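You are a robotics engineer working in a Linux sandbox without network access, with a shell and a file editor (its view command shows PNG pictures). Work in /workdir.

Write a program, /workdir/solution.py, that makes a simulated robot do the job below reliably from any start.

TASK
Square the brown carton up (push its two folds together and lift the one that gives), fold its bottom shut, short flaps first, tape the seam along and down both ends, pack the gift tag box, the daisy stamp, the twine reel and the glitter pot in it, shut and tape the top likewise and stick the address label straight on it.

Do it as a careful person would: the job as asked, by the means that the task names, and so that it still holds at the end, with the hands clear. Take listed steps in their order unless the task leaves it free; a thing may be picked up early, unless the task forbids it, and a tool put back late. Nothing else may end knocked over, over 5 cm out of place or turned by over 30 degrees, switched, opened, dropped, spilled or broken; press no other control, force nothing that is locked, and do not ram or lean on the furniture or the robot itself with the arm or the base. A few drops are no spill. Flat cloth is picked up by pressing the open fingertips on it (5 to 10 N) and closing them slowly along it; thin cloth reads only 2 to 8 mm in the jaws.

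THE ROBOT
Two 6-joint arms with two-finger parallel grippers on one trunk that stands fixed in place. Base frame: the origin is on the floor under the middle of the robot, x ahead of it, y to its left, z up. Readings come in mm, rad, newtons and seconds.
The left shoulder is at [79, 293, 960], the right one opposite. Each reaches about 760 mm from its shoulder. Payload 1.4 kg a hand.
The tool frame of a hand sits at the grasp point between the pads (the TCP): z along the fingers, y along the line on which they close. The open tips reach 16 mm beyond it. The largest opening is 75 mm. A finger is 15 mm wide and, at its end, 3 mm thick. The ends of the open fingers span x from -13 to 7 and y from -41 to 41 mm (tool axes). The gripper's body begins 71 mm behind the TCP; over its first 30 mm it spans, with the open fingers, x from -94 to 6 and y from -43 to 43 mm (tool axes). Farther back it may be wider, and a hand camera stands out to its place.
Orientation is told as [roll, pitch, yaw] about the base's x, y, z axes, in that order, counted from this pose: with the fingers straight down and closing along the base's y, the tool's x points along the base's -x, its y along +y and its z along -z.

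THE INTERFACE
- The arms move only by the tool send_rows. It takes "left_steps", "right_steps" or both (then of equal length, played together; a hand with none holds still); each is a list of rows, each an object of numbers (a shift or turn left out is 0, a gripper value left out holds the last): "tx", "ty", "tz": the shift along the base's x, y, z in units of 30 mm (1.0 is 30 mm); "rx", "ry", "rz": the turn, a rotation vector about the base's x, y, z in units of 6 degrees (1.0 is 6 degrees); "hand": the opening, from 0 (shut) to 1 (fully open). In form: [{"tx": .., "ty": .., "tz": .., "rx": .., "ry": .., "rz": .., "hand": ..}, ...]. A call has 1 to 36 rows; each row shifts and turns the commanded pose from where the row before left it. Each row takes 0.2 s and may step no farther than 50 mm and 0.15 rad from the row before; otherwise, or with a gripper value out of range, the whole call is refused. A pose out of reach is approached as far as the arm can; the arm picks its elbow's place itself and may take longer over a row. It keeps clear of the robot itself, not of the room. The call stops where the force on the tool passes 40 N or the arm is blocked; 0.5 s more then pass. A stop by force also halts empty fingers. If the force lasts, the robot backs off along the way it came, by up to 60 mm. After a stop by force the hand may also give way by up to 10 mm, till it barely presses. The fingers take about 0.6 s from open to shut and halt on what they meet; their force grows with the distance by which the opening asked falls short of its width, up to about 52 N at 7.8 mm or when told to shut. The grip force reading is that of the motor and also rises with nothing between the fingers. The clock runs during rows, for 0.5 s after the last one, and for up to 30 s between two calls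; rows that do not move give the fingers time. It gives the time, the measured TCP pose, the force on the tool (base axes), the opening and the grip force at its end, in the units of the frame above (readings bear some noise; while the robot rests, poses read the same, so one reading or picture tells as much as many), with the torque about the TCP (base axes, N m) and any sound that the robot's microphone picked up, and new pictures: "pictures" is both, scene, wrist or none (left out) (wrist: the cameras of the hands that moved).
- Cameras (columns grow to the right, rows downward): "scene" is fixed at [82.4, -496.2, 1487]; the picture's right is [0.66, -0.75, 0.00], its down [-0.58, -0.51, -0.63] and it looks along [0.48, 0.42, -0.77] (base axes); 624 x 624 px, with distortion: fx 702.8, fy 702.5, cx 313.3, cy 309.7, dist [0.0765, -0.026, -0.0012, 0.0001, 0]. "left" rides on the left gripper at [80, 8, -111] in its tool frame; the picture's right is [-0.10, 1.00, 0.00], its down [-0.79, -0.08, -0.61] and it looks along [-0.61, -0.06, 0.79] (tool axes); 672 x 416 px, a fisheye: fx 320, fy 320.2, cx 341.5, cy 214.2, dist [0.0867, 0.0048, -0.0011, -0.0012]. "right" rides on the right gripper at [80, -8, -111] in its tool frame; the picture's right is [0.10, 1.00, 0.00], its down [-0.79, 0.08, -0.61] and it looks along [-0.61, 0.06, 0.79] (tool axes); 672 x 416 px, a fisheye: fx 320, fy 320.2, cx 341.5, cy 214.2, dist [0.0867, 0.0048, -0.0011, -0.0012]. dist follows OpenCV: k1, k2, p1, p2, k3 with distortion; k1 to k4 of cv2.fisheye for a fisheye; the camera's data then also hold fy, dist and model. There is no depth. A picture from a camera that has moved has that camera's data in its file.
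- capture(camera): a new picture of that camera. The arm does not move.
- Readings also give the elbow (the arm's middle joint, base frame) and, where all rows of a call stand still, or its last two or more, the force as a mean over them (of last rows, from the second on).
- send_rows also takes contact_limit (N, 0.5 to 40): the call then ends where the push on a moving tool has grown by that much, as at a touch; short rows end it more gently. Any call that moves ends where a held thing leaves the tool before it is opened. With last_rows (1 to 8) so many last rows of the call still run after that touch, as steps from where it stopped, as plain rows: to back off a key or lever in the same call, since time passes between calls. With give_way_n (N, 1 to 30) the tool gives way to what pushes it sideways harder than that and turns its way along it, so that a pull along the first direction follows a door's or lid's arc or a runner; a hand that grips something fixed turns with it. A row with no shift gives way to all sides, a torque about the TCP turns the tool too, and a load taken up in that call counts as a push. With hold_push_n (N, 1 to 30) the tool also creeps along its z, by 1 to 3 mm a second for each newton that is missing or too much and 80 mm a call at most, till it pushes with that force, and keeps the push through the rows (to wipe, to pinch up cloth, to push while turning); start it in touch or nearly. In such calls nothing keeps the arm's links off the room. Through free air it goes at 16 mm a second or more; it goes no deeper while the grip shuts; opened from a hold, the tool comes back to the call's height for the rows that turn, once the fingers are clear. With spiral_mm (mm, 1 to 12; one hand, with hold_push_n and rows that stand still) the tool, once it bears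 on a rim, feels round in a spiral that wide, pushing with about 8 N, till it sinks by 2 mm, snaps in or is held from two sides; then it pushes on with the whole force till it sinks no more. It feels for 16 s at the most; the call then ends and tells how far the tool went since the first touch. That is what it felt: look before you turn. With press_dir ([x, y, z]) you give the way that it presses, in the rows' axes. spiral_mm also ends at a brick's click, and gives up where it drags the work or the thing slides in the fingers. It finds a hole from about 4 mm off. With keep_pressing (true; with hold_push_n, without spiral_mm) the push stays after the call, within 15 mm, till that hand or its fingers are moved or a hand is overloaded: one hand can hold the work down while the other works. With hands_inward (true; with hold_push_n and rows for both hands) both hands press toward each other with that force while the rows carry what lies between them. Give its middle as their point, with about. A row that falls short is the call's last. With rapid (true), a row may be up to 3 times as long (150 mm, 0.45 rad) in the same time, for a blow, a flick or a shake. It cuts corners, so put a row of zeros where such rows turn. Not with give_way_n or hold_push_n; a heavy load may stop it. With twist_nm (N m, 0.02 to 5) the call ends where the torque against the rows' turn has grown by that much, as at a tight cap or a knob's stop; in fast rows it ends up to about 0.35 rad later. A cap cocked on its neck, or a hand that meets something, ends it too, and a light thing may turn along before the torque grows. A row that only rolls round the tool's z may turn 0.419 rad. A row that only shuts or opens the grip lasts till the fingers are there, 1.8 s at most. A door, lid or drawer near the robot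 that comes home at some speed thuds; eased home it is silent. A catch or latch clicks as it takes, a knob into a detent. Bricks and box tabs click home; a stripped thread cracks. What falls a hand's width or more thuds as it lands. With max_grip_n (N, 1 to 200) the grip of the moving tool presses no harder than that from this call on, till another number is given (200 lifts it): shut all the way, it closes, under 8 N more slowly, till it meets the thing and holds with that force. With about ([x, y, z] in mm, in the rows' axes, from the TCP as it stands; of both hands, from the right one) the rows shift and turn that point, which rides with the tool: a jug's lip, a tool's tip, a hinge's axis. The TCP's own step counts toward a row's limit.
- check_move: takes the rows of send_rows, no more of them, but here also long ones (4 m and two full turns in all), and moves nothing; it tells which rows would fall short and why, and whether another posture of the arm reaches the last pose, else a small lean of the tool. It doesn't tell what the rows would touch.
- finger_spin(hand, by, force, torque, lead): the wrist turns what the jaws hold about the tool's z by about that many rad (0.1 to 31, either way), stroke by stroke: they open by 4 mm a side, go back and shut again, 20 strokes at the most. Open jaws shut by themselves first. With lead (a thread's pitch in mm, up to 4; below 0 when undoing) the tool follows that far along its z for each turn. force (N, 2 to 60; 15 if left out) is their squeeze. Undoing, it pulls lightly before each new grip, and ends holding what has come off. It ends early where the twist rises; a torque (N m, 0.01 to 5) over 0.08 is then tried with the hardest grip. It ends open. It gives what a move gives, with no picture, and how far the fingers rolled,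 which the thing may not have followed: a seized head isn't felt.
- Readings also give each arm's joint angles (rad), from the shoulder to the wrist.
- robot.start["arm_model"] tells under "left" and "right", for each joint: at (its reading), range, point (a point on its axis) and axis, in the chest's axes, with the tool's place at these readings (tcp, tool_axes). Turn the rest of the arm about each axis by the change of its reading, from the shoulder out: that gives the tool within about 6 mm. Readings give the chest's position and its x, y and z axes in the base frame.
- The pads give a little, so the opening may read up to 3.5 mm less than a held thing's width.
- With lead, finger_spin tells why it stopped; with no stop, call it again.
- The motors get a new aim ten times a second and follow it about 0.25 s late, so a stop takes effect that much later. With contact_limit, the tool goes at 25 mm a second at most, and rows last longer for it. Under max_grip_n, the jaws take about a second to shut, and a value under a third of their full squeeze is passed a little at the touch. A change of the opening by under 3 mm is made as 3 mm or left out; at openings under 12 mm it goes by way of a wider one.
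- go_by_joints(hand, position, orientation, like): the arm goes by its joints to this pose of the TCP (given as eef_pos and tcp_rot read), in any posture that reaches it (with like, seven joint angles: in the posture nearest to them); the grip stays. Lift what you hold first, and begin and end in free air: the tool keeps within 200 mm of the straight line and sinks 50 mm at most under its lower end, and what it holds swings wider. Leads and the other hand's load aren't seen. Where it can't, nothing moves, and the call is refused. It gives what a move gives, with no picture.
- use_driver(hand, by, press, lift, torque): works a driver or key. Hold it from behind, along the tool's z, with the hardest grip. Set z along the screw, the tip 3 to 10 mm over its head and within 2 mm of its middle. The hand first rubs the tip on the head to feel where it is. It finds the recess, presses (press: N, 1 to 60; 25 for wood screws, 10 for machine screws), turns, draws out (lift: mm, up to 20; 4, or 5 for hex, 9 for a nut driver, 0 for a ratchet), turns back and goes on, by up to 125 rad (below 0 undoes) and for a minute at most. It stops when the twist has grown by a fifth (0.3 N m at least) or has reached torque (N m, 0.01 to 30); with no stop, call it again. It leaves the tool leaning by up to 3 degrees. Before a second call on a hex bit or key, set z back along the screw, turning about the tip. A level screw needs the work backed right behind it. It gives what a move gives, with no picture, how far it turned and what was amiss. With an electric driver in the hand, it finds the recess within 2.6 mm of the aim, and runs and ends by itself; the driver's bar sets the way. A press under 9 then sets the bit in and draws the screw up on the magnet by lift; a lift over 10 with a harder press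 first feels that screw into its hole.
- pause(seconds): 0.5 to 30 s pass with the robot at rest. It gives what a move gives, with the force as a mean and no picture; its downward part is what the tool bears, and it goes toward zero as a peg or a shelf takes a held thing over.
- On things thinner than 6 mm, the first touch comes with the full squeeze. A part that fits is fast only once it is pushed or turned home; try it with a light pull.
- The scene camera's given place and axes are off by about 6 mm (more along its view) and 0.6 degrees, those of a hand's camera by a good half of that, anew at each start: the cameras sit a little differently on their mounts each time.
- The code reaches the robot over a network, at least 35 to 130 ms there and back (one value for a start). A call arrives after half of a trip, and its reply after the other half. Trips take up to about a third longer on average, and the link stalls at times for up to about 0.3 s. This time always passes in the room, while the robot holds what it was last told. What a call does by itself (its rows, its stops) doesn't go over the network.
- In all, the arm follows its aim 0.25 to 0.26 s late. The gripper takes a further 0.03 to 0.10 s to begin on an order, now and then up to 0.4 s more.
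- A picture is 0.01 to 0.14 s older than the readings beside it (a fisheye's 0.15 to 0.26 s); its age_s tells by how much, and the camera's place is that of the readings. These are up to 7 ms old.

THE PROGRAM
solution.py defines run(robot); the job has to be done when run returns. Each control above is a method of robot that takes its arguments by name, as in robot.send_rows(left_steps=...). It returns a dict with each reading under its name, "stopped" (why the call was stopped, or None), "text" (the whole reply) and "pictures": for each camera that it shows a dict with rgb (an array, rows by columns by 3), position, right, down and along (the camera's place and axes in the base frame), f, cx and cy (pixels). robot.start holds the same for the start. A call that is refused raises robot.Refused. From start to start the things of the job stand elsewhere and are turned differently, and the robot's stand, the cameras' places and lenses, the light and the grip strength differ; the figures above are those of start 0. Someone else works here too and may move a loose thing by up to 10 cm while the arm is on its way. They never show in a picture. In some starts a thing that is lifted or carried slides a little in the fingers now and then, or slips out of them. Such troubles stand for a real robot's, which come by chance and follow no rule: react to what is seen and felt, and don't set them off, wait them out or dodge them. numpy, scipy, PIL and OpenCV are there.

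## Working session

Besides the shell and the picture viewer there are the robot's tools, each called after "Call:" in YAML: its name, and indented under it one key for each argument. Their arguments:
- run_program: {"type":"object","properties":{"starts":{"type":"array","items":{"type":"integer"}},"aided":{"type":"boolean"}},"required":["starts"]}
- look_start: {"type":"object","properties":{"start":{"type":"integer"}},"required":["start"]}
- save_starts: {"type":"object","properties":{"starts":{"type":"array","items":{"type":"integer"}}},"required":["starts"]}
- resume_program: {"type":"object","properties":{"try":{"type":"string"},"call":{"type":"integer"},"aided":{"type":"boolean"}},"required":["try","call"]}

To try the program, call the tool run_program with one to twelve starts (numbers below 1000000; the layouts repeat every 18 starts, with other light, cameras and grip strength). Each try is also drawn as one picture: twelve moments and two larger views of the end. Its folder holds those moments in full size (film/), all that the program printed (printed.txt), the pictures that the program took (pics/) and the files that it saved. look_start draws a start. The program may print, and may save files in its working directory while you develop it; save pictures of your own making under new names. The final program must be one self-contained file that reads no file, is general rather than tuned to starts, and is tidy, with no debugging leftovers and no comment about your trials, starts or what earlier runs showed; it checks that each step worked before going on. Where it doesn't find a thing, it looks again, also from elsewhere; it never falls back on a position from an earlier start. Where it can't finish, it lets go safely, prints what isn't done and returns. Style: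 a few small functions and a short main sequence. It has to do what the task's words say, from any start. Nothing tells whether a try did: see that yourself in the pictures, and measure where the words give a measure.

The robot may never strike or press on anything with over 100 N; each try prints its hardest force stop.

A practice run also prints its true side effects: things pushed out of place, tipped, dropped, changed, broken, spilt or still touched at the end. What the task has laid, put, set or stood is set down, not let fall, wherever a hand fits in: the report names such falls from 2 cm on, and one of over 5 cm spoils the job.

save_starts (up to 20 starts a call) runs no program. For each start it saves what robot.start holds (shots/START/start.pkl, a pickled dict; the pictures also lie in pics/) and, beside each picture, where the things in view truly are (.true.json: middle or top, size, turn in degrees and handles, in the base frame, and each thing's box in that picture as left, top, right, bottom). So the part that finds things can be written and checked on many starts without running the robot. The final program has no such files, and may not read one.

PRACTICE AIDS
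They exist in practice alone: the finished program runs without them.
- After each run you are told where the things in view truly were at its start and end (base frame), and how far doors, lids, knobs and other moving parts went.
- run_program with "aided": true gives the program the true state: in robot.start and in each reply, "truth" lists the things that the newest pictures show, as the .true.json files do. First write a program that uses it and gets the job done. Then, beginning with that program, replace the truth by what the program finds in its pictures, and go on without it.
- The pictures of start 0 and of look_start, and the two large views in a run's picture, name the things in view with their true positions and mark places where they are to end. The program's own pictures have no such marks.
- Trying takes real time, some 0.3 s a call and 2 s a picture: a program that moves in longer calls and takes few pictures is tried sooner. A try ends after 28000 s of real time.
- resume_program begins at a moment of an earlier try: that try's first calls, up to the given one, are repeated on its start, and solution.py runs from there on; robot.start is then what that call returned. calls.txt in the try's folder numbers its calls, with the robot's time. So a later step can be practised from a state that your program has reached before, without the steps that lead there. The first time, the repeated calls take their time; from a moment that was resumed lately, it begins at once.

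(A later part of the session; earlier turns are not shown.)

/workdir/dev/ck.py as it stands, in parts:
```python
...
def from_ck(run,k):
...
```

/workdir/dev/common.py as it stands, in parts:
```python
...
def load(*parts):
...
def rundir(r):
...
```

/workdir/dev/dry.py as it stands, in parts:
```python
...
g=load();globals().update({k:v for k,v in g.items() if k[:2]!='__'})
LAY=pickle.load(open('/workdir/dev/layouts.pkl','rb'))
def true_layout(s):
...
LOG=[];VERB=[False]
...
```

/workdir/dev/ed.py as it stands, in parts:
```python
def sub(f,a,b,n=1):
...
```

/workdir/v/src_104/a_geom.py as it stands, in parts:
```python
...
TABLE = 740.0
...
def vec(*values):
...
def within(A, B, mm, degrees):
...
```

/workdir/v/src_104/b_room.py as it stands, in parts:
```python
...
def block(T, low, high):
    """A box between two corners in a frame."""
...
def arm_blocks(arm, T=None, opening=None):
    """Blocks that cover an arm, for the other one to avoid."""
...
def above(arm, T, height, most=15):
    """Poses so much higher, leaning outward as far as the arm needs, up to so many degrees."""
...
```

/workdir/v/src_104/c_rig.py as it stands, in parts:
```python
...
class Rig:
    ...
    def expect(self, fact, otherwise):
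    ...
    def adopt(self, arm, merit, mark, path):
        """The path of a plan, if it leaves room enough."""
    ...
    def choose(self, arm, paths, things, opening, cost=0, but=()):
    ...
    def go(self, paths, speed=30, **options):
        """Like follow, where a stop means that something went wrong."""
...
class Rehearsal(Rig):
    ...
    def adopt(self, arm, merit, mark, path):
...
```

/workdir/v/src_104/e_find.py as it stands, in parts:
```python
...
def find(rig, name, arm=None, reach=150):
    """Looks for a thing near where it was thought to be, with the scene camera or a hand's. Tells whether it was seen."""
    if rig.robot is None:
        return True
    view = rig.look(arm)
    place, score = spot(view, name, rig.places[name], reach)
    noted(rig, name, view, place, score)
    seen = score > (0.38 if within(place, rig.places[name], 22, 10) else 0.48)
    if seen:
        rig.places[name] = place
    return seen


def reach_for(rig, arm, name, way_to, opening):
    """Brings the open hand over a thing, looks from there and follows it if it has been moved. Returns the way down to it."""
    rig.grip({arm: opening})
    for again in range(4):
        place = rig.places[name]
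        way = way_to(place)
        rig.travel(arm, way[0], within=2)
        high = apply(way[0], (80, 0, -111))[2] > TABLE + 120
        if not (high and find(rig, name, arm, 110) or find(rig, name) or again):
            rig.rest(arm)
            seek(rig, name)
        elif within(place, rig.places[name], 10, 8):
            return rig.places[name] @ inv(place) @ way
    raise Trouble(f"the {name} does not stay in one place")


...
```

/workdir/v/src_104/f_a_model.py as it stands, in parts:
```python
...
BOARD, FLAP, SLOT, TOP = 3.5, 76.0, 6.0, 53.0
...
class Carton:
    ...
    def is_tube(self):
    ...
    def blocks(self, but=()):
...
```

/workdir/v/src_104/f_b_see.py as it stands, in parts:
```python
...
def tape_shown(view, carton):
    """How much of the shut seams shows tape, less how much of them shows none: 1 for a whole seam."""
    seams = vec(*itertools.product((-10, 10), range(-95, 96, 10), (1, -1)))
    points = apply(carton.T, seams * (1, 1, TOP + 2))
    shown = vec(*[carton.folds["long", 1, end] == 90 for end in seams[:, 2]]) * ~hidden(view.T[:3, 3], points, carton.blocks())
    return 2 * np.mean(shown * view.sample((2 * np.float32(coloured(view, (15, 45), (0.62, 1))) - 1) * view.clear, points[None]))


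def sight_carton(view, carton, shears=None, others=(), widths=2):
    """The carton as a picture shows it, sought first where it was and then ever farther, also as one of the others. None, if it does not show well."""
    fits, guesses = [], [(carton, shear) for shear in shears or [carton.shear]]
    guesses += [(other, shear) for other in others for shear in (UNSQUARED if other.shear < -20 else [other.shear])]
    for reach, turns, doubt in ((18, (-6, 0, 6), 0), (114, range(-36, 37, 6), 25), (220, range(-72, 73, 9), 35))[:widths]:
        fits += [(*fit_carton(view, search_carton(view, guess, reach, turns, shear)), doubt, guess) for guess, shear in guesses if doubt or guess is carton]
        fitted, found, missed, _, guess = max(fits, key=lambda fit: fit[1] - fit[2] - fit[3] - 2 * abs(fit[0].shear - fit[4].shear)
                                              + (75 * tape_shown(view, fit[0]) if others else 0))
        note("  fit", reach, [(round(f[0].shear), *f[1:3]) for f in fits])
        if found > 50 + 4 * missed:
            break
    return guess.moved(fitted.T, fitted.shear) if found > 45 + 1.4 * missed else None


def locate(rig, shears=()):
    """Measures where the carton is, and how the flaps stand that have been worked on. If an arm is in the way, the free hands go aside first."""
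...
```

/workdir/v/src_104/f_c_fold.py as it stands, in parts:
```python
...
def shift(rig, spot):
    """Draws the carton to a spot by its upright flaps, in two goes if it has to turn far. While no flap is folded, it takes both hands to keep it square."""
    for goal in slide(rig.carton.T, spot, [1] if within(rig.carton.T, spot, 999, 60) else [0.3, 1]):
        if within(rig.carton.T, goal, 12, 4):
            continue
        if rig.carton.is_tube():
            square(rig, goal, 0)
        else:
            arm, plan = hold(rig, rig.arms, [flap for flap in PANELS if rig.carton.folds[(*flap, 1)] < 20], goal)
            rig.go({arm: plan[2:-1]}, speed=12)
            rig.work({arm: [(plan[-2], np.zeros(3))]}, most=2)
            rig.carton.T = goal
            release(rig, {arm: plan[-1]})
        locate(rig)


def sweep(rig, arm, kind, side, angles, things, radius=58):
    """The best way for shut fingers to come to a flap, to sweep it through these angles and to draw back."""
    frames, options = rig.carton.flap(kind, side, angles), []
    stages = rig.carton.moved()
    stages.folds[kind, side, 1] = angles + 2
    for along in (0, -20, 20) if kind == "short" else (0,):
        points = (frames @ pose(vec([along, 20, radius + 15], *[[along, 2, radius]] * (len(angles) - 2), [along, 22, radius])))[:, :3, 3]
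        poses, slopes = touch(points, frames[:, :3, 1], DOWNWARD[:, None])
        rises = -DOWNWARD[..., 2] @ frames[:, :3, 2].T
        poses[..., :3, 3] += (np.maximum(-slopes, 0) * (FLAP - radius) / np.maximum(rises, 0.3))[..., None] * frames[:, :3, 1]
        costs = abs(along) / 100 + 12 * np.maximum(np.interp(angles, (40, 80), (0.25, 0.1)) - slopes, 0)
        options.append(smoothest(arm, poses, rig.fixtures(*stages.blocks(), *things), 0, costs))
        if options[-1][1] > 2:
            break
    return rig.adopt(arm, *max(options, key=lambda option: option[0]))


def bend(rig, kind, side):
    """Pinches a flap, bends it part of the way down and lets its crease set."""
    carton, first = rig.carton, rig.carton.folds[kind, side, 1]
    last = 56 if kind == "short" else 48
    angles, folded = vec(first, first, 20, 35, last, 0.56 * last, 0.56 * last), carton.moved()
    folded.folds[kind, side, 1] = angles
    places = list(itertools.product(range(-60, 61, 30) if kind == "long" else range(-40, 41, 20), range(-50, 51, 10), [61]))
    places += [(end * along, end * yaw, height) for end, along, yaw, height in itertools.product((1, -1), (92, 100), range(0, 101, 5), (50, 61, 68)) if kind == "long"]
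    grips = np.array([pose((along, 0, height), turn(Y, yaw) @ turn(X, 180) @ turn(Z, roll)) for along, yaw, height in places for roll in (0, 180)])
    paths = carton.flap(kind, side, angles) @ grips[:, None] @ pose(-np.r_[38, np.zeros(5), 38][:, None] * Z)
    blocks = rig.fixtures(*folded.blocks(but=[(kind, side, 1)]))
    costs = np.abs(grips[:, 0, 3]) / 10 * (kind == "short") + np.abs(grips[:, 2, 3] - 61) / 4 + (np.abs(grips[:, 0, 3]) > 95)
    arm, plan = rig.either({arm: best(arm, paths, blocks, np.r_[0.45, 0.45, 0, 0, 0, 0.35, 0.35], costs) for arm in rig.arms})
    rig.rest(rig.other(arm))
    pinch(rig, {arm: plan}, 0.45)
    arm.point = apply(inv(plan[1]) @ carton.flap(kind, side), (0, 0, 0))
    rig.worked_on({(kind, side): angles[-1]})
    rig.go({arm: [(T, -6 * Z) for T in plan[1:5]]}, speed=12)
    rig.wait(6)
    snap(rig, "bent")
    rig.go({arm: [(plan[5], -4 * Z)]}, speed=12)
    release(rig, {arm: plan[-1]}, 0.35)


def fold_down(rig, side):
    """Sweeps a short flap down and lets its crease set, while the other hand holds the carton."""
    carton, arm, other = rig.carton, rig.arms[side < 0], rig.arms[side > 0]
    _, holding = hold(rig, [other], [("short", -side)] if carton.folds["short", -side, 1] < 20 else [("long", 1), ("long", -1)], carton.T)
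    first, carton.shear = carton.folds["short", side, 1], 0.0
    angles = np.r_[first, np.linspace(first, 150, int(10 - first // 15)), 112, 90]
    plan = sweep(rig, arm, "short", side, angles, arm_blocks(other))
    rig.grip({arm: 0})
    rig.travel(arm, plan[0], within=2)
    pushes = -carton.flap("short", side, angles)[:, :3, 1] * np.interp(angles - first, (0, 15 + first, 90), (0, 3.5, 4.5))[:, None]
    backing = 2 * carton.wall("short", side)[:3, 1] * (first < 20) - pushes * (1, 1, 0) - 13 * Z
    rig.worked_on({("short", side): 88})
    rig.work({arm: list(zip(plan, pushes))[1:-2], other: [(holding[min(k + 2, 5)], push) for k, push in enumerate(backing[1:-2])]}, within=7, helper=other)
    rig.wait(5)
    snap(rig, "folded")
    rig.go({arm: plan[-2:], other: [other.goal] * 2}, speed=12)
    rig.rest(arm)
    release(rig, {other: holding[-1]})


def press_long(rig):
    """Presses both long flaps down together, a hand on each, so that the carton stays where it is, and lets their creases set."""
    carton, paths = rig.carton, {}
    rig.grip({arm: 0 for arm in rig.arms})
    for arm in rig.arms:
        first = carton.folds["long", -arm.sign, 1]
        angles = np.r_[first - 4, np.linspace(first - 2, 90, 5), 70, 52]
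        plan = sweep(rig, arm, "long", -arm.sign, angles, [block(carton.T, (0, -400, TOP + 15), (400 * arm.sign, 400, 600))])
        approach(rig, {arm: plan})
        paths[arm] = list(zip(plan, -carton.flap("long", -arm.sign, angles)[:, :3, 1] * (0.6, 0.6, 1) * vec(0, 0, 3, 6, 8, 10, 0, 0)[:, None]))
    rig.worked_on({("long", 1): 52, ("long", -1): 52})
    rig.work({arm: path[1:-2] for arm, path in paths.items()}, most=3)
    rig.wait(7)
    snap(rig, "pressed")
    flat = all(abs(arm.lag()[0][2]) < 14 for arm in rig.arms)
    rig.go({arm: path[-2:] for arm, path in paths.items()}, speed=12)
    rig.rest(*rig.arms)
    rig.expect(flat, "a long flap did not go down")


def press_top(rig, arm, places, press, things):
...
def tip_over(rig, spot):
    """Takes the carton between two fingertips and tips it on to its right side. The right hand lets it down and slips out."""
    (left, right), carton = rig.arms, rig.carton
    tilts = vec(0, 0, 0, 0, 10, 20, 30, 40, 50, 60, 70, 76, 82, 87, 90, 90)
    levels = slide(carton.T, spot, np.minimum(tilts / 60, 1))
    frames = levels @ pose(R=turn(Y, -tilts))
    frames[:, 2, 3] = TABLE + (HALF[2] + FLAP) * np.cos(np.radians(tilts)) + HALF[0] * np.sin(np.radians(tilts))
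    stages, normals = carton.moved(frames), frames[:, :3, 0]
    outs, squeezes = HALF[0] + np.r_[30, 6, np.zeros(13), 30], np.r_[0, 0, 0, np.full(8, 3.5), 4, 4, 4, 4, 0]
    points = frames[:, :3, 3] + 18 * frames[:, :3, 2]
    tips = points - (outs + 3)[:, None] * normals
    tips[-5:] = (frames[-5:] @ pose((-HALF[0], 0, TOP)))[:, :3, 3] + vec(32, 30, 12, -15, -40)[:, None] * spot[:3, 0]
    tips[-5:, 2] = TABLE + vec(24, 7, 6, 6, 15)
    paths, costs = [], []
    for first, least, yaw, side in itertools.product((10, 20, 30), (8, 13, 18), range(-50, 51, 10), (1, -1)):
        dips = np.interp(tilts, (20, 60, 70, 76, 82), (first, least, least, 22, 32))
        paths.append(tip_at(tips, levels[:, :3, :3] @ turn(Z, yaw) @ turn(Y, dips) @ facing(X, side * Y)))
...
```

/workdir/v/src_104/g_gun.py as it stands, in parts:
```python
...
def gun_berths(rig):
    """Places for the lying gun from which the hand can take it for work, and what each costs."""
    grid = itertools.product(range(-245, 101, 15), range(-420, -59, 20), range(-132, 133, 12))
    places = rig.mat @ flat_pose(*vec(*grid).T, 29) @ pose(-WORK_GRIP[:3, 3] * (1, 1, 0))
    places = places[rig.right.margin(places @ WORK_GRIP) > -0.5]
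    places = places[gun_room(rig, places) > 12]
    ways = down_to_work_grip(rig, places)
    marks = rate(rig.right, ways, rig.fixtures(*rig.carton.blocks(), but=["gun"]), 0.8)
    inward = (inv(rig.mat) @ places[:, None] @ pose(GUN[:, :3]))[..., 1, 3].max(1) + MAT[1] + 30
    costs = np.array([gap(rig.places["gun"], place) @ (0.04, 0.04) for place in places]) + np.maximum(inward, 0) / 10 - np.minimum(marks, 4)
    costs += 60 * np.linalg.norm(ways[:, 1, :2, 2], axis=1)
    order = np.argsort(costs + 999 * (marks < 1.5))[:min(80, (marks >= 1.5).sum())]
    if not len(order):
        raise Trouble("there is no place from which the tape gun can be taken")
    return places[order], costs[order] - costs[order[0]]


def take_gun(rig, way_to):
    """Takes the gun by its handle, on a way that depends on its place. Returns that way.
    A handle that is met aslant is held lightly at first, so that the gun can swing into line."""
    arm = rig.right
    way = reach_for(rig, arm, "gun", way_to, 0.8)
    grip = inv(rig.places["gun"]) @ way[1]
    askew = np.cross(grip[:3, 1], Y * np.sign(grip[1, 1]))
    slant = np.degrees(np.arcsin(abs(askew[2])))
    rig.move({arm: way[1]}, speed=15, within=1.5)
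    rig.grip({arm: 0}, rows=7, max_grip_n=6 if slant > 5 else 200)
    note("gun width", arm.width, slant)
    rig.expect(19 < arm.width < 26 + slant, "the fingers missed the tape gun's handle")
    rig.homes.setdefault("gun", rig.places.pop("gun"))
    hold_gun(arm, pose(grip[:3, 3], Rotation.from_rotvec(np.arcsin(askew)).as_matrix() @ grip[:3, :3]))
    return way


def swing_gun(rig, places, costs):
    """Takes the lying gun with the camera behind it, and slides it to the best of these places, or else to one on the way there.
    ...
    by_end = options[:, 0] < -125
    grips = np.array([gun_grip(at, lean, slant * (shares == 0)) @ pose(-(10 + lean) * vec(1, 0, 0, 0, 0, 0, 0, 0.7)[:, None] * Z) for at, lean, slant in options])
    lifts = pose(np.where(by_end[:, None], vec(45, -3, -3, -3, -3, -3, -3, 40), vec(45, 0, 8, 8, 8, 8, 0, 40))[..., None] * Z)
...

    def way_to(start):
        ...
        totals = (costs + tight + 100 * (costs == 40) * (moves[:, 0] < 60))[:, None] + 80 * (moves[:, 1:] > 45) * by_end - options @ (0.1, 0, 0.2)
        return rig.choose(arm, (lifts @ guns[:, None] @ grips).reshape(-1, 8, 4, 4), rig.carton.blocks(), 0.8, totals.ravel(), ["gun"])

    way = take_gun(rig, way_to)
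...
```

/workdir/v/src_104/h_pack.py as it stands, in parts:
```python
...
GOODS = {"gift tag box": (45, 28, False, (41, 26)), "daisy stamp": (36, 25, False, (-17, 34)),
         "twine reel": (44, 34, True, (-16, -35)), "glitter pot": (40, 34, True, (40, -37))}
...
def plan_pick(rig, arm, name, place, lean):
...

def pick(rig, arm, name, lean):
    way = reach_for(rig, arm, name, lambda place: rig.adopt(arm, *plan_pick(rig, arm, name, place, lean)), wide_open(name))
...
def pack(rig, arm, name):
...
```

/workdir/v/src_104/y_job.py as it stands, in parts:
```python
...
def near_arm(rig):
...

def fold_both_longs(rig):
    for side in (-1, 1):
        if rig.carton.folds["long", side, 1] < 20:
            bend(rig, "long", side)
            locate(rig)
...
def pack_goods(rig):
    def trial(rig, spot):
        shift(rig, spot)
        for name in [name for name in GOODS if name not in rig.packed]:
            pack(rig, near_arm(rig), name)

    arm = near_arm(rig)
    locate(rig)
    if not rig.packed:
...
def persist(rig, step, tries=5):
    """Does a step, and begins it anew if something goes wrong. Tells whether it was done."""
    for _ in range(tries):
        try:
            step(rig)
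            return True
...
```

```bash
cd /workdir; python3 - <<'E'
import sys; sys.path.insert(0,'/workdir/dev')
from ed import *
sub('f_b_see.py','carton.folds["long", 1, end] == 90 for','carton.folds["long", 1, end] > 80 for')
sub('f_b_see.py','        if found > 50 + 4 * missed:\n','        if found > 50 + 4 * missed and (doubt or not others or carton.is_tube()):\n')
sub('f_c_fold.py','np.r_[0, 0, 0, np.full(8, 3.5), 4, 4, 4, 4, 0]','vec(0, 0, 0, 6.5, 6.5, 6.5, 6, 5, 4, 3.5, 3.5, 4, 4, 4, 4, 0)')
sub('f_c_fold.py','''    rig.go({arm: [(plan[5], -4 * Z)]}, speed=12)
''','''    rig.go({arm: [(plan[5], -4 * Z)]}, speed=12)
    rig.expect(arm.width > 1, "the flap slipped from the fingers")
    if kind == "long":
        rig.unsure = []
''')
sub('f_c_fold.py','''    """The best way for shut fingers to come''','''    """The best plan for shut fingers to come''')
sub('f_c_fold.py','    return rig.adopt(arm, *max(options, key=lambda option: option[0]))','    return max(options, key=lambda option: option[0])')
sub('f_c_fold.py','plan = sweep(rig, arm, "short", side, angles, arm_blocks(other))','plan = rig.adopt(arm, *sweep(rig, arm, "short", side, angles, arm_blocks(other)))')
sub('f_c_fold.py','''    carton, paths = rig.carton, {}
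''','''    carton, paths, others = rig.carton, {}, []
''')
sub('f_c_fold.py','''        plan = sweep(rig, arm, "long", -arm.sign, angles, [block(carton.T, (0, -400, TOP + 15), (400 * arm.sign, 400, 600))])
''','''        for beyond in (0, 25, 50):
            option = sweep(rig, arm, "long", -arm.sign, angles, [block(carton.T, (beyond * arm.sign, -400, TOP + 15), (400 * arm.sign, 400, 600)), *others])
            if option[1] > 2.5:
                break
        plan = rig.adopt(arm, *option)
        others = arm_blocks(arm, plan, 0) if beyond else []
''')
sub('f_c_fold.py','''    rig.expect(flat, "a long flap did not go down")
''','''    rig.expect(flat, "a long flap did not go down")
    rig.unsure = []
''')
sub('y_job.py','''            locate(rig)
            rig.expect(rig.carton.folds["long", side, 1] >= 20, "a long flap did not stay bent")
''','''            locate(rig)
''')
sub('y_job.py','''    fold_both_longs(rig)
    locate(rig)
    rig.expect(min(rig.carton.folds["long", side, 1] for side in (1, -1)) > 40, "a long flap sprang back")
''','''    fold_both_longs(rig)
''')
# gun
sub('g_gun.py','range(-245, 101, 15), range(-420, -59, 20), range(-132, 133, 12))','range(-245, 101, 12), range(-420, -59, 18), range(-132, 133, 12))')
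sub('g_gun.py','max_grip_n=6 if slant > 5 else 200','max_grip_n=14 if slant > 5 else 200')
sub('g_gun.py','vec(1, 0, 0, 0, 0, 0, 0, 0.7)[:, None] * Z)','vec(1, 0, 0, 0, 0, 0, 0, 0.3)[:, None] * Z)')
sub('g_gun.py','''        return rig.choose(arm, (lifts @ guns[:, None] @ grips).reshape(-1, 8, 4, 4), rig.carton.blocks(), 0.8, totals.ravel(), ["gun"])
''','''        paths = (lifts @ guns[:, None] @ grips).reshape(-1, 8, 4, 4)
        paths[:, -1] = above(arm, paths[:, -1], 0)
        return rig.choose(arm, paths, rig.carton.blocks(), 0.8, totals.ravel(), ["gun"])
''')
sub('e_find.py','> TABLE + 120','> TABLE + 145')
sub('e_find.py','(0.38 if within(place, rig.places[name], 22, 10) else 0.48)','(0.38 if within(place, rig.places[name], 22, 10) else 0.48 if within(place, rig.places[name], 115, 180) else 0.56)')
# goods
sub('h_pack.py','''def pick(rig, arm, name, lean):''','''def next_good(rig):
    """The first thing still to be packed that leaves the fingers room beside it."""
    rooms = {name: max(plan_pick(rig, arm, name, rig.places[name], (0, 15, 30))[1] for arm in rig.arms) for name in GOODS if name not in rig.packed}
    return max(rooms, key=lambda name: min(rooms[name], 0.5))


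def pick(rig, arm, name, lean):''')
sub('y_job.py','''        for name in [name for name in GOODS if name not in rig.packed]:
            pack(rig, near_arm(rig), name)
''','''        for _ in GOODS:
            pack(rig, arm, next_good(rig))
''')
sub('y_job.py','''    for name in [name for name in GOODS if name not in rig.packed]:
        locate(rig)
        find(rig, name)
        pack(rig, arm, name)
''','''    while len(rig.packed) < len(GOODS):
        locate(rig)
        find(rig, next_good(rig))
        pack(rig, arm, next_good(rig))
''')
sub('y_job.py','''    """Does a step, and begins it anew if something goes wrong. Tells whether it was done."""
    for _ in range(tries):
        try:
''','''    """Does a step, and begins it anew if something goes wrong, making do with less room each time. Tells whether it was done."""
    for attempt in range(tries):
        rig.least = -2.5 - 1.5 * attempt
        try:
''')
E
cd dev; cat > t8.py <<'E'
from ck import *
rig=from_ck('104:55',9)
v=pickle.load(open(glob.glob(rundir('104:55')+'/v_0532_*.pkl')[0],'rb'))
rig.carton=v['seen'];rig.places=v['places']
try: pack_goods(rig)
except Trouble as e: print(e)
print(list(rig.packed),' '.join(LOG))
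E
export OMP_NUM_THREADS=1; (time timeout 280 python3 ck.py 104:95 6 8) > /tmp/o1 2>&1 & (timeout 250 python3 t8.py; timeout 200 python3 ck.py 104:74 6 8) > /tmp/o2 2>&1; wait; cat /tmp/o1 /tmp/o2
```

```text
carton (467,141,3) gun (808,-26,48) leaflet (181,-2,10)
|fold_longs <1:2.3> l4 l11 r2 l5 l4 l5 r7 |tape_end r2 l7 r6 r6 r7 r12 l6 r12 r12 r12 r12 r12 r13 |turn_over <0:2.1> r2 l5 l5

real	0m18.667s
user	0m18.200s
sys	0m0.280s
['daisy stamp', 'twine reel', 'gift tag box', 'glitter pot'] <7:0.5> r3 l6 l6 r7 r2 l6 l6 r8 r3 l7 l7 r7 r0 r5
carton (411,-87,22) gun (442,-376,13) leaflet (184,-0,2)
|fold_longs <0:4.5> l11 r8 l9 l7 l6 r7 |tape_end r6 l6 r10 r10 r11 r10 l5 r9 r8 r9 r9 r9 r10 |turn_over <0:2.8> r3 l5 l5
```

```bash
cd /workdir && cp -r src v/src_105 && cat dev/x.py && ./build.sh dev/x.py && wc -l solution.py src/*.py && cat build.sh && cat dev/harness.py
```

```text
STOP=99
  2443 solution.py
   151 src/a_geom.py
   163 src/b_arm.py
   196 src/b_room.py
   236 src/c_rig.py
   160 src/d_mat.py
    82 src/e_cal.py
   147 src/e_find.py
    57 src/f_a_model.py
   168 src/f_b_see.py
   340 src/f_c_fold.py
   185 src/g_gun.py
   102 src/h_pack.py
    62 src/i_label.py
   262 src/y_job.py
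    11 src/z_run.py
  4765 total
#!/bin/bash
# usage: build.sh experiment [checkpoint file]
cd /workdir; cat src/[a-y]*.py dev/harness.py $1 > solution.py
if [ -n "$2" ]; then echo "CK = '$(base64 -w0 $2)'" >> solution.py; grep "CHECKPOINT $(basename $2 .pkl | cut -c4-) " $(dirname $2)/log.txt; else echo "CK = ''" >> solution.py; fi
python3 -m py_compile solution.py


# ---- development harness
import pickle, json, os, time, traceback, sys, types, base64
np.set_printoptions(precision=1, suppress=True, linewidth=200)
MOD = sys.modules['job'] = types.ModuleType('job')
for _n, _c in list(globals().items()):
    if isinstance(_c, type) and _c.__module__ == __name__:
        _c.__module__ = 'job'; setattr(MOD, _n, _c)
class Counted:
    def __init__(self, robot, n=0):
        self._r, self.n, self.start, self.Refused, self.last, self.t = robot, n, robot.start, robot.Refused, robot.start, 0
    def __getattr__(self, name):
        f = getattr(self._r, name)
        def g(**kw):
            self.n += 1
            r = f(**kw)
            self.last = r; self.t = r.get('t', self.t)
            with open('trace.txt', 'a') as o:
                o.write(f"{self.n} t={self.t} {name} {[(k, len(v) if 'steps' in k else v) for k, v in kw.items()]} {where()} stopped={r.get('stopped')} " + ' '.join(f"{s[0].upper()} {r.get(s+'_eef_pos')} F{r.get(s+'_wrist_force')} w{r.get(s+'_gripper_width')}" for s in ('left', 'right') if s+'_steps' in kw) + ' ' + ' | '.join(l for l in r['text'].split('\n') if not any(l.startswith(w) for w in ('t:', 'left_', 'right_', 'chest', 'left joints allow', 'right joints allow', 'taken'))) + '\n')
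            if 'truth' in r:
                with open('truth.pkl', 'ab') as o: pickle.dump((self.n, self.t, r['truth']), o)
            return r
        return g
def where():
    f, names = sys._getframe(2), []
    while f and f.f_code.co_name not in ('persist', 'run'):
        if f.f_code.co_name not in ('play', 'follow', 'go', 'g', 'note', '<lambda>', '<dictcomp>', '<listcomp>', 'adopt', 'choose', 'either'): names.append(f.f_code.co_name)
        f = f.f_back
    return '/'.join(names[::-1])
ROBOT, DEPTH, T0 = [None], [0], time.time()
def note(*a):
    if DEPTH[0] and a[0] != 'rehearsed': return
    if a and isinstance(a[0], str) and a[0] in ('plan', 'STOPPED'): a = (*a, where())
    with open('log.txt', 'a') as o:
        print(f'[{ROBOT[0].n}]', *a, file=o)
_rehearsed = rehearsed
def rehearsed(*a, **k):
    DEPTH[0] += 1
    try: return _rehearsed(*a, **k)
    finally: DEPTH[0] -= 1
def real(f):
    def g(rig, *a, **k):
        if rig.robot is not None:
            try: return f(rig, *a, **k)
            except Exception: note('HOOK FAILED', traceback.format_exc())
    return g
_take = Rig.take
def take(rig, reply):
    _take(rig, reply)
    try:
        for a in rig.arms:
            t = a.load and {t['name']: t for t in reply.get('truth', [])}.get(TRUE.get(a.load, a.load))
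            if t:
                with open('held.pkl', 'ab') as o: pickle.dump((rig.robot.n, a.load, a.now(), a.grip, a.width, t), o)
    except Exception: pass
Rig.take = take
def checkpoint(rig, name):
    r, rig.robot = rig.robot, None
    reply, rig.reply = rig.reply, None
    pickle.dump((r.n, rig), open(f'ck_{name}.pkl', 'wb'))
    rig.robot, rig.reply = r, reply
    note('CHECKPOINT', name, 't', r.t, 'real %.0f cpu %.0f' % (time.time() - T0, time.process_time()))
def begin(robot):
    if not CK:
        ROBOT[0] = Counted(robot)
        return Rig(ROBOT[0])
    n, rig = pickle.loads(base64.b64decode(CK))
    rig.robot = ROBOT[0] = Counted(robot, n)
    fresh = Rig(ROBOT[0])
    for k, v in vars(fresh).items(): vars(rig).setdefault(k, v)
    for a in rig.arms:
        for k, v in vars(fresh.left).items(): vars(a).setdefault(k, v)
    rig.take(rig.robot.pause(seconds=0.5))
    return rig
def things(rig):
    return {t['name'].replace('brown carton ', ''): t for t in rig.robot.last.get('truth', [])}
def angles_of(T):
    return ' '.join(f"{''.join(w[0] for w in n.split()[:2])}{t['now']:.0f}" for n, t in sorted(T.items(), key=lambda i: i[0].split()[1:]) if 'now' in t and abs(t['now']) > 2 and n not in ('right wall', 'back wall'))
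def keep(rig, view, name, **more):
    d = dict(vars(view)); d['rgb'] = cv2.imencode('.png', view.rgb[..., ::-1])[1]; d['clear'] = cv2.imencode('.png', np.uint8(view.clear * 255))[1]
    pickle.dump(dict(view=d, truth=things(rig), carton=rig.carton, places=rig.places, arms={a.side: (a.now(), a.q, a.width) for a in rig.arms}, **more), open(f'v_{rig.robot.n:04d}_{name}.pkl', 'wb'))
@real
def snap(rig, name, arm=None):
    if SNAPS or name == 'trouble':
        keep(rig, rig.look(arm), name)
    brief(rig, name)
@real
def brief(rig, *more):
    T = things(rig); c = T.get('brown carton')
    note('   ', *([vec(*c['centre']), c['yaw'], c['tilt']] if c else []), angles_of(T), *more)
@real
def gunlog(rig):
    R = rig.right; G = inv(rig.carton.T) @ R.now() @ inv(R.grip)
    brief(rig, 'roller', apply(G, ROLLER), 'th %.0f' % (np.degrees(np.arctan2(G[2, 0], G[1, 0])) % 360), 'F', R.force, rig.sounds[-60:].replace('heard:', ''))
TRUE = {'gun': 'blue tape gun', 'feeder': 'address label', 'label': 'address label', 'tray': 'picking tray'}
@real
def noted(rig, name, view, place, score):
    t = things(rig).get(TRUE.get(name, name))
    keep(rig, view, 'find_' + name.split()[-1], thing=name, place=place, score=score)
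    note('find', name, 'hand' if view.fisheye else 'scene', 'score %.2f' % score, 'moved', gap(rig.places[name], place), *(['err', place[:2, 3] - t['centre'][:2], '%.1f' % wrap(heading(place) - t['yaw'], 90)] if t else []))
@real
def located(rig, view, seen):
    T = things(rig); c = T.get('brown carton')
    keep(rig, view, 'carton', seen=seen)
    errs = []
    if c:
        errs = ['err', min([seen.wall('long', s)[:3, 3] - c['centre'] for s in (1, -1)], key=np.linalg.norm), '%.1f' % wrap(np.degrees(np.arctan2(seen.T[1, 1], seen.T[0, 1])) - c['yaw'], 180), 'tilt', c['tilt']]
    note('located', seen.T[:3, 3], 'shear %.1f' % seen.shear, 'moved', gap(rig.carton.T, seen.T), *errs, 'flaps', vec(*[seen.folds[k, s, 1] for k, s in PANELS]), angles_of(T))
@real
def troubled(rig, trouble):
    note('TROUBLE', trouble, '/'.join(f.name for f in traceback.extract_tb(trouble.__traceback__)))
    snap(rig, 'trouble')
    rig.troubles = vars(rig).get('troubles', 0) + 1
    if rig.troubles > MOST_TROUBLES: raise SystemExit
def drive(robot):
    rig = begin(robot)
    try:
        for k, (words, step) in enumerate(STEPS):
            if vars(rig).get('stage', 0) <= k <= STOP:
                rig.stage = k
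                checkpoint(rig, str(k)); note('=====', words)
                if not persist(rig, step):
                    note('GAVE UP', words); print('GAVE UP', k, words); return
                rig.stage = k + 1
        checkpoint(rig, str(rig.stage)); note('ALL DONE'); print('done up to', rig.stage)
    except SystemExit: print('exit at', rig.stage)
    except Exception:
        note('CRASH', traceback.format_exc()); print('CRASH', rig.stage, traceback.format_exc()[-300:])
run, STOP, SNAPS, MOST_TROUBLES = drive, 99, True, 4
```

```bash
cd /workdir && echo "STOP=99; MOST_TROUBLES=6" > dev/x.py && ./build.sh dev/x.py
```

```text
(no output)
```

Call:
run_program:
  starts: [113,121,122,108,109,110,112,115,118,119,120,123]
  aided: true

```text
start 113: the program ran to its end; ended at 1381 s after 643 calls; force stops 0; side effects: none; picture: runs/105_start113/film.png
truly, at the start (base frame, mm): brown carton middle [495.0, 227.0, 742.0], turned -59.0 degrees; gift tag box middle [295.0, 446.0, 758.0], turned -56.0 degrees; brown carton inside top [456.0, 204.0, 818.0], turned -59.0 degrees; daisy stamp middle [270.0, 335.0, 756.0], turned -56.0 degrees; twine reel middle [222.0, 404.0, 761.0], turned -56.0 degrees; glitter pot middle [344.0, 376.0, 761.0], turned -56.0 degrees; address label middle [430.0, 505.0, 815.0], turned -49.0 degrees; picking tray middle [281.0, 393.0, 746.0], turned -56.0 degrees; brown carton front bottom flap middle [418.0, 181.0, 742.0], turned to 0.0 degrees (shut 90.0, open 0.0); brown carton back bottom flap middle [495.0, 53.0, 751.0], turned to 0.0 degrees (shut 90.0, open 0.0); brown carton left bottom flap middle [406.0, 209.0, 748.0], turned to 0.0 degrees (shut 90.0, open 0.0); brown carton right bottom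 flap middle [514.0, 29.0, 744.0], turned to -0.0 degrees (shut 90.0, open 0.0); label feeder middle [450.0, 522.0, 777.0], turned -49.0 degrees; brown carton left wall middle [479.0, 253.0, 748.0], turned to 2.0 degrees (shut 90.0, open 0.0); brown carton back wall middle [572.0, 98.0, 751.0], turned to 178.0 degrees (shut 90.0, open 0.0); brown carton right wall middle [587.0, 72.0, 744.0], turned to 2.0 degrees (shut 90.0, open 0.0)
truly, at the end (base frame, mm): brown carton middle [468.0, 218.0, 792.0], turned -3.0 degrees; gift tag box middle [295.0, 446.0, 758.0], turned -56.0 degrees; brown carton inside top [464.0, 141.0, 748.0], turned -3.0 degrees; daisy stamp middle [270.0, 335.0, 756.0], turned -56.0 degrees; twine reel middle [222.0, 404.0, 761.0], turned -56.0 degrees; glitter pot middle [344.0, 376.0, 761.0], turned -56.0 degrees; address label middle [430.0, 505.0, 815.0], turned -49.0 degrees; picking tray middle [281.0, 393.0, 746.0], turned -56.0 degrees; label feeder middle [450.0, 522.0, 777.0], turned -49.0 degrees; brown carton left top flap middle [360.0, 146.0, 877.0], turned to -0.8 degrees (shut 90.0, open 0.0); brown carton front top flap middle [468.0, 217.0, 881.0], turned to 1.1 degrees (shut 90.0, open 0.0); brown carton left wall middle [361.0, 146.0, 792.0], turned to 87.4 degrees (shut 90.0, open 0.0); yellow t-shirt middle [391.0, 766.0, 778.0], its own corners (two of the hem, then the upper outer ends) [[482.0, 720.0, 747.0], [419.0, 788.0, 745.0], [393.0, 865.0, 748.0], [347.0, 674.0, 745.0]], the middle of its top edge [295.0, 804.0, 755.0], 23% lying open; sorting tub middle [382.0, 759.0, 770.0], turned 45.0 degrees
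truly, parts that move: brown carton front bottom flap turns from 90 (shut) to 0 (open) degrees: 0 at the start, -1.2 to 90.4 on the way, 90.1 at the end; brown carton back bottom flap turns from 90 (shut) to 0 (open) degrees: 0 at the start, -15.1 to 90.4 on the way, 90.1 at the end; brown carton left bottom flap turns from 90 (shut) to 0 (open) degrees: 0 at the start, -8.6 to 143.4 on the way, 89.8 at the end; brown carton right bottom flap turns from 90 (shut) to 0 (open) degrees: -0 at the start, -12.5 to 154.8 on the way, 89.8 at the end; brown carton left wall turns from 90 (shut) to 0 (open) degrees: 2 at the start, 2 to 135 on the way, 87.4 at the end; brown carton back wall turns from 90 (shut) to 0 (open) degrees: 178 at the start, 45 to 178 on the way, 92.6 at the end; brown carton right wall turns from 90 (shut) to 0 (open) degrees: 2 at the start, 2 to 135 on the way, 87.4 at the end; brown carton left top flap turns from 90 (shut) to 0 (open) degrees: 0 at the start, -1.3 to 0 on the way, -0.8 at the end
Trouble: there is no place from which the tape gun can be taken.
Trouble: a hand was stopped: stopped in row 36 (right hand): the arm was blocked; the commanded pose is now the measured one.
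Trouble: a hand was stopped: stopped in row 36 (right hand): the arm was blocked; the commanded pose is now the measured one.
Trouble: a hand was stopped: stopped in row 36 (right hand): the arm was blocked; the commanded pose is now the measured one.
Trouble: there is no place where the hands can do the work.
Trouble: there is no place where the hands can do the work.
Trouble: there is no place where the hands can do the work.
exit at 9

start 121: the program ran to its end; ended at 1187 s after 540 calls; force stops 0; side effects: none; picture: runs/105_start121/film.png
truly, at the start (base frame, mm): brown carton middle [458.0, 199.0, 742.0], turned -38.0 degrees; gift tag box middle [281.0, 420.0, 758.0], turned -63.0 degrees; brown carton inside top [431.0, 164.0, 818.0], turned -38.0 degrees; daisy stamp middle [242.0, 313.0, 756.0], turned -63.0 degrees; twine reel middle [203.0, 388.0, 761.0], turned -63.0 degrees; glitter pot middle [320.0, 345.0, 761.0], turned -63.0 degrees; address label middle [387.0, 496.0, 815.0], turned -54.0 degrees; brown carton left bottom flap middle [382.0, 151.0, 748.0], turned to 0.0 degrees (shut 90.0, open 0.0); brown carton front bottom flap middle [403.0, 129.0, 742.0], turned to 0.0 degrees (shut 90.0, open 0.0); picking tray middle [260.0, 370.0, 746.0], turned -63.0 degrees; brown carton back bottom flap middle [522.0, 37.0, 751.0], turned to 0.0 degrees (shut 90.0, open 0.0); brown carton left wall middle [434.0, 218.0, 748.0], turned to 2.0 degrees (shut 90.0, open 0.0); brown carton right bottom flap middle [548.0, 22.0, 744.0], turned to -0.0 degrees (shut 90.0, open 0.0); brown carton left top flap middle [487.0, 285.0, 748.0], turned to 0.0 degrees (shut 90.0, open 0.0); label feeder middle [408.0, 511.0,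 777.0], turned -54.0 degrees; brown carton front top flap middle [513.0, 269.0, 742.0], turned to 0.0 degrees (shut 90.0, open 0.0)
truly, at the end (base frame, mm): brown carton middle [471.0, 147.0, 792.0], turned -5.0 degrees; gift tag box middle [281.0, 420.0, 758.0], turned -63.0 degrees; brown carton inside top [464.0, 71.0, 748.0], turned -5.0 degrees; daisy stamp middle [242.0, 313.0, 756.0], turned -63.0 degrees; twine reel middle [203.0, 388.0, 761.0], turned -63.0 degrees; glitter pot middle [320.0, 345.0, 761.0], turned -63.0 degrees; address label middle [387.0, 496.0, 815.0], turned -54.0 degrees; picking tray middle [260.0, 370.0, 746.0], turned -63.0 degrees; label feeder middle [408.0, 511.0, 777.0], turned -54.0 degrees; brown carton front top flap middle [471.0, 147.0, 881.0], turned to 1.1 degrees (shut 90.0, open 0.0); brown carton left top flap middle [360.0, 80.0, 877.0], turned to -0.9 degrees (shut 90.0, open 0.0); yellow t-shirt middle [355.0, 730.0, 778.0], its own corners (two of the hem, then the upper outer ends) [[447.0, 685.0, 747.0], [384.0, 752.0, 745.0], [358.0, 830.0, 748.0], [312.0, 639.0, 745.0]], the middle of its top edge [260.0, 769.0, 755.0], 23% lying open; sorting tub middle [346.0, 724.0, 770.0], turned 45.0 degrees; brown carton left wall middle [360.0, 80.0, 792.0], turned to 87.5 degrees (shut 90.0, open 0.0)
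truly, parts that move: brown carton left bottom flap turns from 90 (shut) to 0 (open) degrees: 0 at the start, -8.4 to 149.1 on the way, 89.8 at the end; brown carton front bottom flap turns from 90 (shut) to 0 (open) degrees: 0 at the start, -1 to 90.4 on the way, 90.1 at the end; brown carton back bottom flap turns from 90 (shut) to 0 (open) degrees: 0 at the start, -14.3 to 90.4 on the way, 90.1 at the end; brown carton left wall turns from 90 (shut) to 0 (open) degrees: 2 at the start, 2 to 135 on the way, 87.5 at the end; brown carton right bottom flap turns from 90 (shut) to 0 (open) degrees: -0 at the start, -6.8 to 157.6 on the way, 89.8 at the end; brown carton left top flap turns from 90 (shut) to 0 (open) degrees: 0 at the start, -1.3 to 0 on the way, -0.9 at the end; brown carton front top flap turns from 90 (shut) to 0 (open) degrees: 0 at the start, -0.6 to 5.3 on the way, 1.1 at the end; brown carton back wall turns from 90 (shut) to 0 (open) degrees: 178 at the start, 45 to 178 on the way, 92.5 at the end
Trouble: there is no place where the hands can do the work.
Trouble: there is no place where the hands can do the work.
Trouble: there is no place where the hands can do the work.
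Trouble: there is no place where the hands can do the work.
Trouble: there is no place where the hands can do the work.
GAVE UP 9 pack the goods

start 122: the program ran to its end; ended at 1258 s after 643 calls; force stops 0; side effects: none; picture: runs/105_start122/film.png
truly, at the start (base frame, mm): brown carton middle [506.0, 237.0, 742.0], turned -45.0 degrees; gift tag box middle [291.0, 447.0, 758.0], turned -45.0 degrees; brown carton inside top [474.0, 205.0, 818.0], turned -45.0 degrees; daisy stamp middle [286.0, 333.0, 756.0], turned -45.0 degrees; twine reel middle [227.0, 392.0, 761.0], turned -45.0 degrees; glitter pot middle [351.0, 387.0, 761.0], turned -45.0 degrees; address label middle [441.0, 519.0, 815.0], turned -45.0 degrees; picking tray middle [286.0, 392.0, 746.0], turned -45.0 degrees; brown carton front bottom flap middle [443.0, 174.0, 742.0], turned to 0.0 degrees (shut 90.0, open 0.0); brown carton left bottom flap middle [424.0, 198.0, 748.0], turned to 0.0 degrees (shut 90.0, open 0.0); brown carton back bottom flap middle [549.0, 68.0, 751.0], turned to 0.0 degrees (shut 90.0, open 0.0); label feeder middle [460.0, 537.0, 777.0], turned -45.0 degrees; brown carton left wall middle [484.0, 258.0, 748.0], turned to 2.0 degrees (shut 90.0, open 0.0); brown carton right bottom flap middle [573.0, 50.0, 744.0], turned to -0.0 degrees (shut 90.0, open 0.0); brown carton left top flap middle [544.0, 318.0, 748.0], turned to 0.0 degrees (shut 90.0, open 0.0); brown carton front top flap middle [568.0, 300.0, 742.0], turned to 0.0 degrees (shut 90.0, open 0.0)
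truly, at the end (base frame, mm): brown carton middle [422.0, 323.0, 933.0], turned 27.0 degrees; gift tag box middle [291.0, 447.0, 758.0], turned -45.0 degrees; brown carton inside top [385.0, 396.0, 898.0], turned 27.0 degrees; daisy stamp middle [286.0, 333.0, 756.0], turned -45.0 degrees; twine reel middle [227.0, 392.0, 761.0], turned -45.0 degrees; glitter pot middle [351.0, 387.0, 761.0], turned -45.0 degrees; address label middle [441.0, 519.0, 815.0], turned -45.0 degrees; brown carton left bottom flap middle [327.0, 367.0, 901.0], turned to 89.6 degrees (shut 90.0, open 0.0); brown carton back bottom flap middle [378.0, 424.0, 872.0], turned to 88.2 degrees (shut 90.0, open 0.0); brown carton front bottom flap middle [393.0, 380.0, 934.0], turned to 87.4 degrees (shut 90.0, open 0.0); brown carton left wall middle [309.0, 317.0, 871.0], turned to 87.4 degrees (shut 90.0, open 0.0); brown carton back wall middle [386.0, 408.0, 810.0], turned to 92.6 degrees (shut 90.0, open 0.0); picking tray middle [286.0, 392.0, 746.0], turned -45.0 degrees; brown carton right wall middle [500.0, 414.0, 871.0], turned to 87.4 degrees (shut 90.0, open 0.0); label feeder middle [460.0, 537.0, 777.0], turned -45.0 degrees; brown carton left top flap middle [340.0, 257.0, 820.0], turned to 1.0 degrees (shut 90.0, open 0.0)
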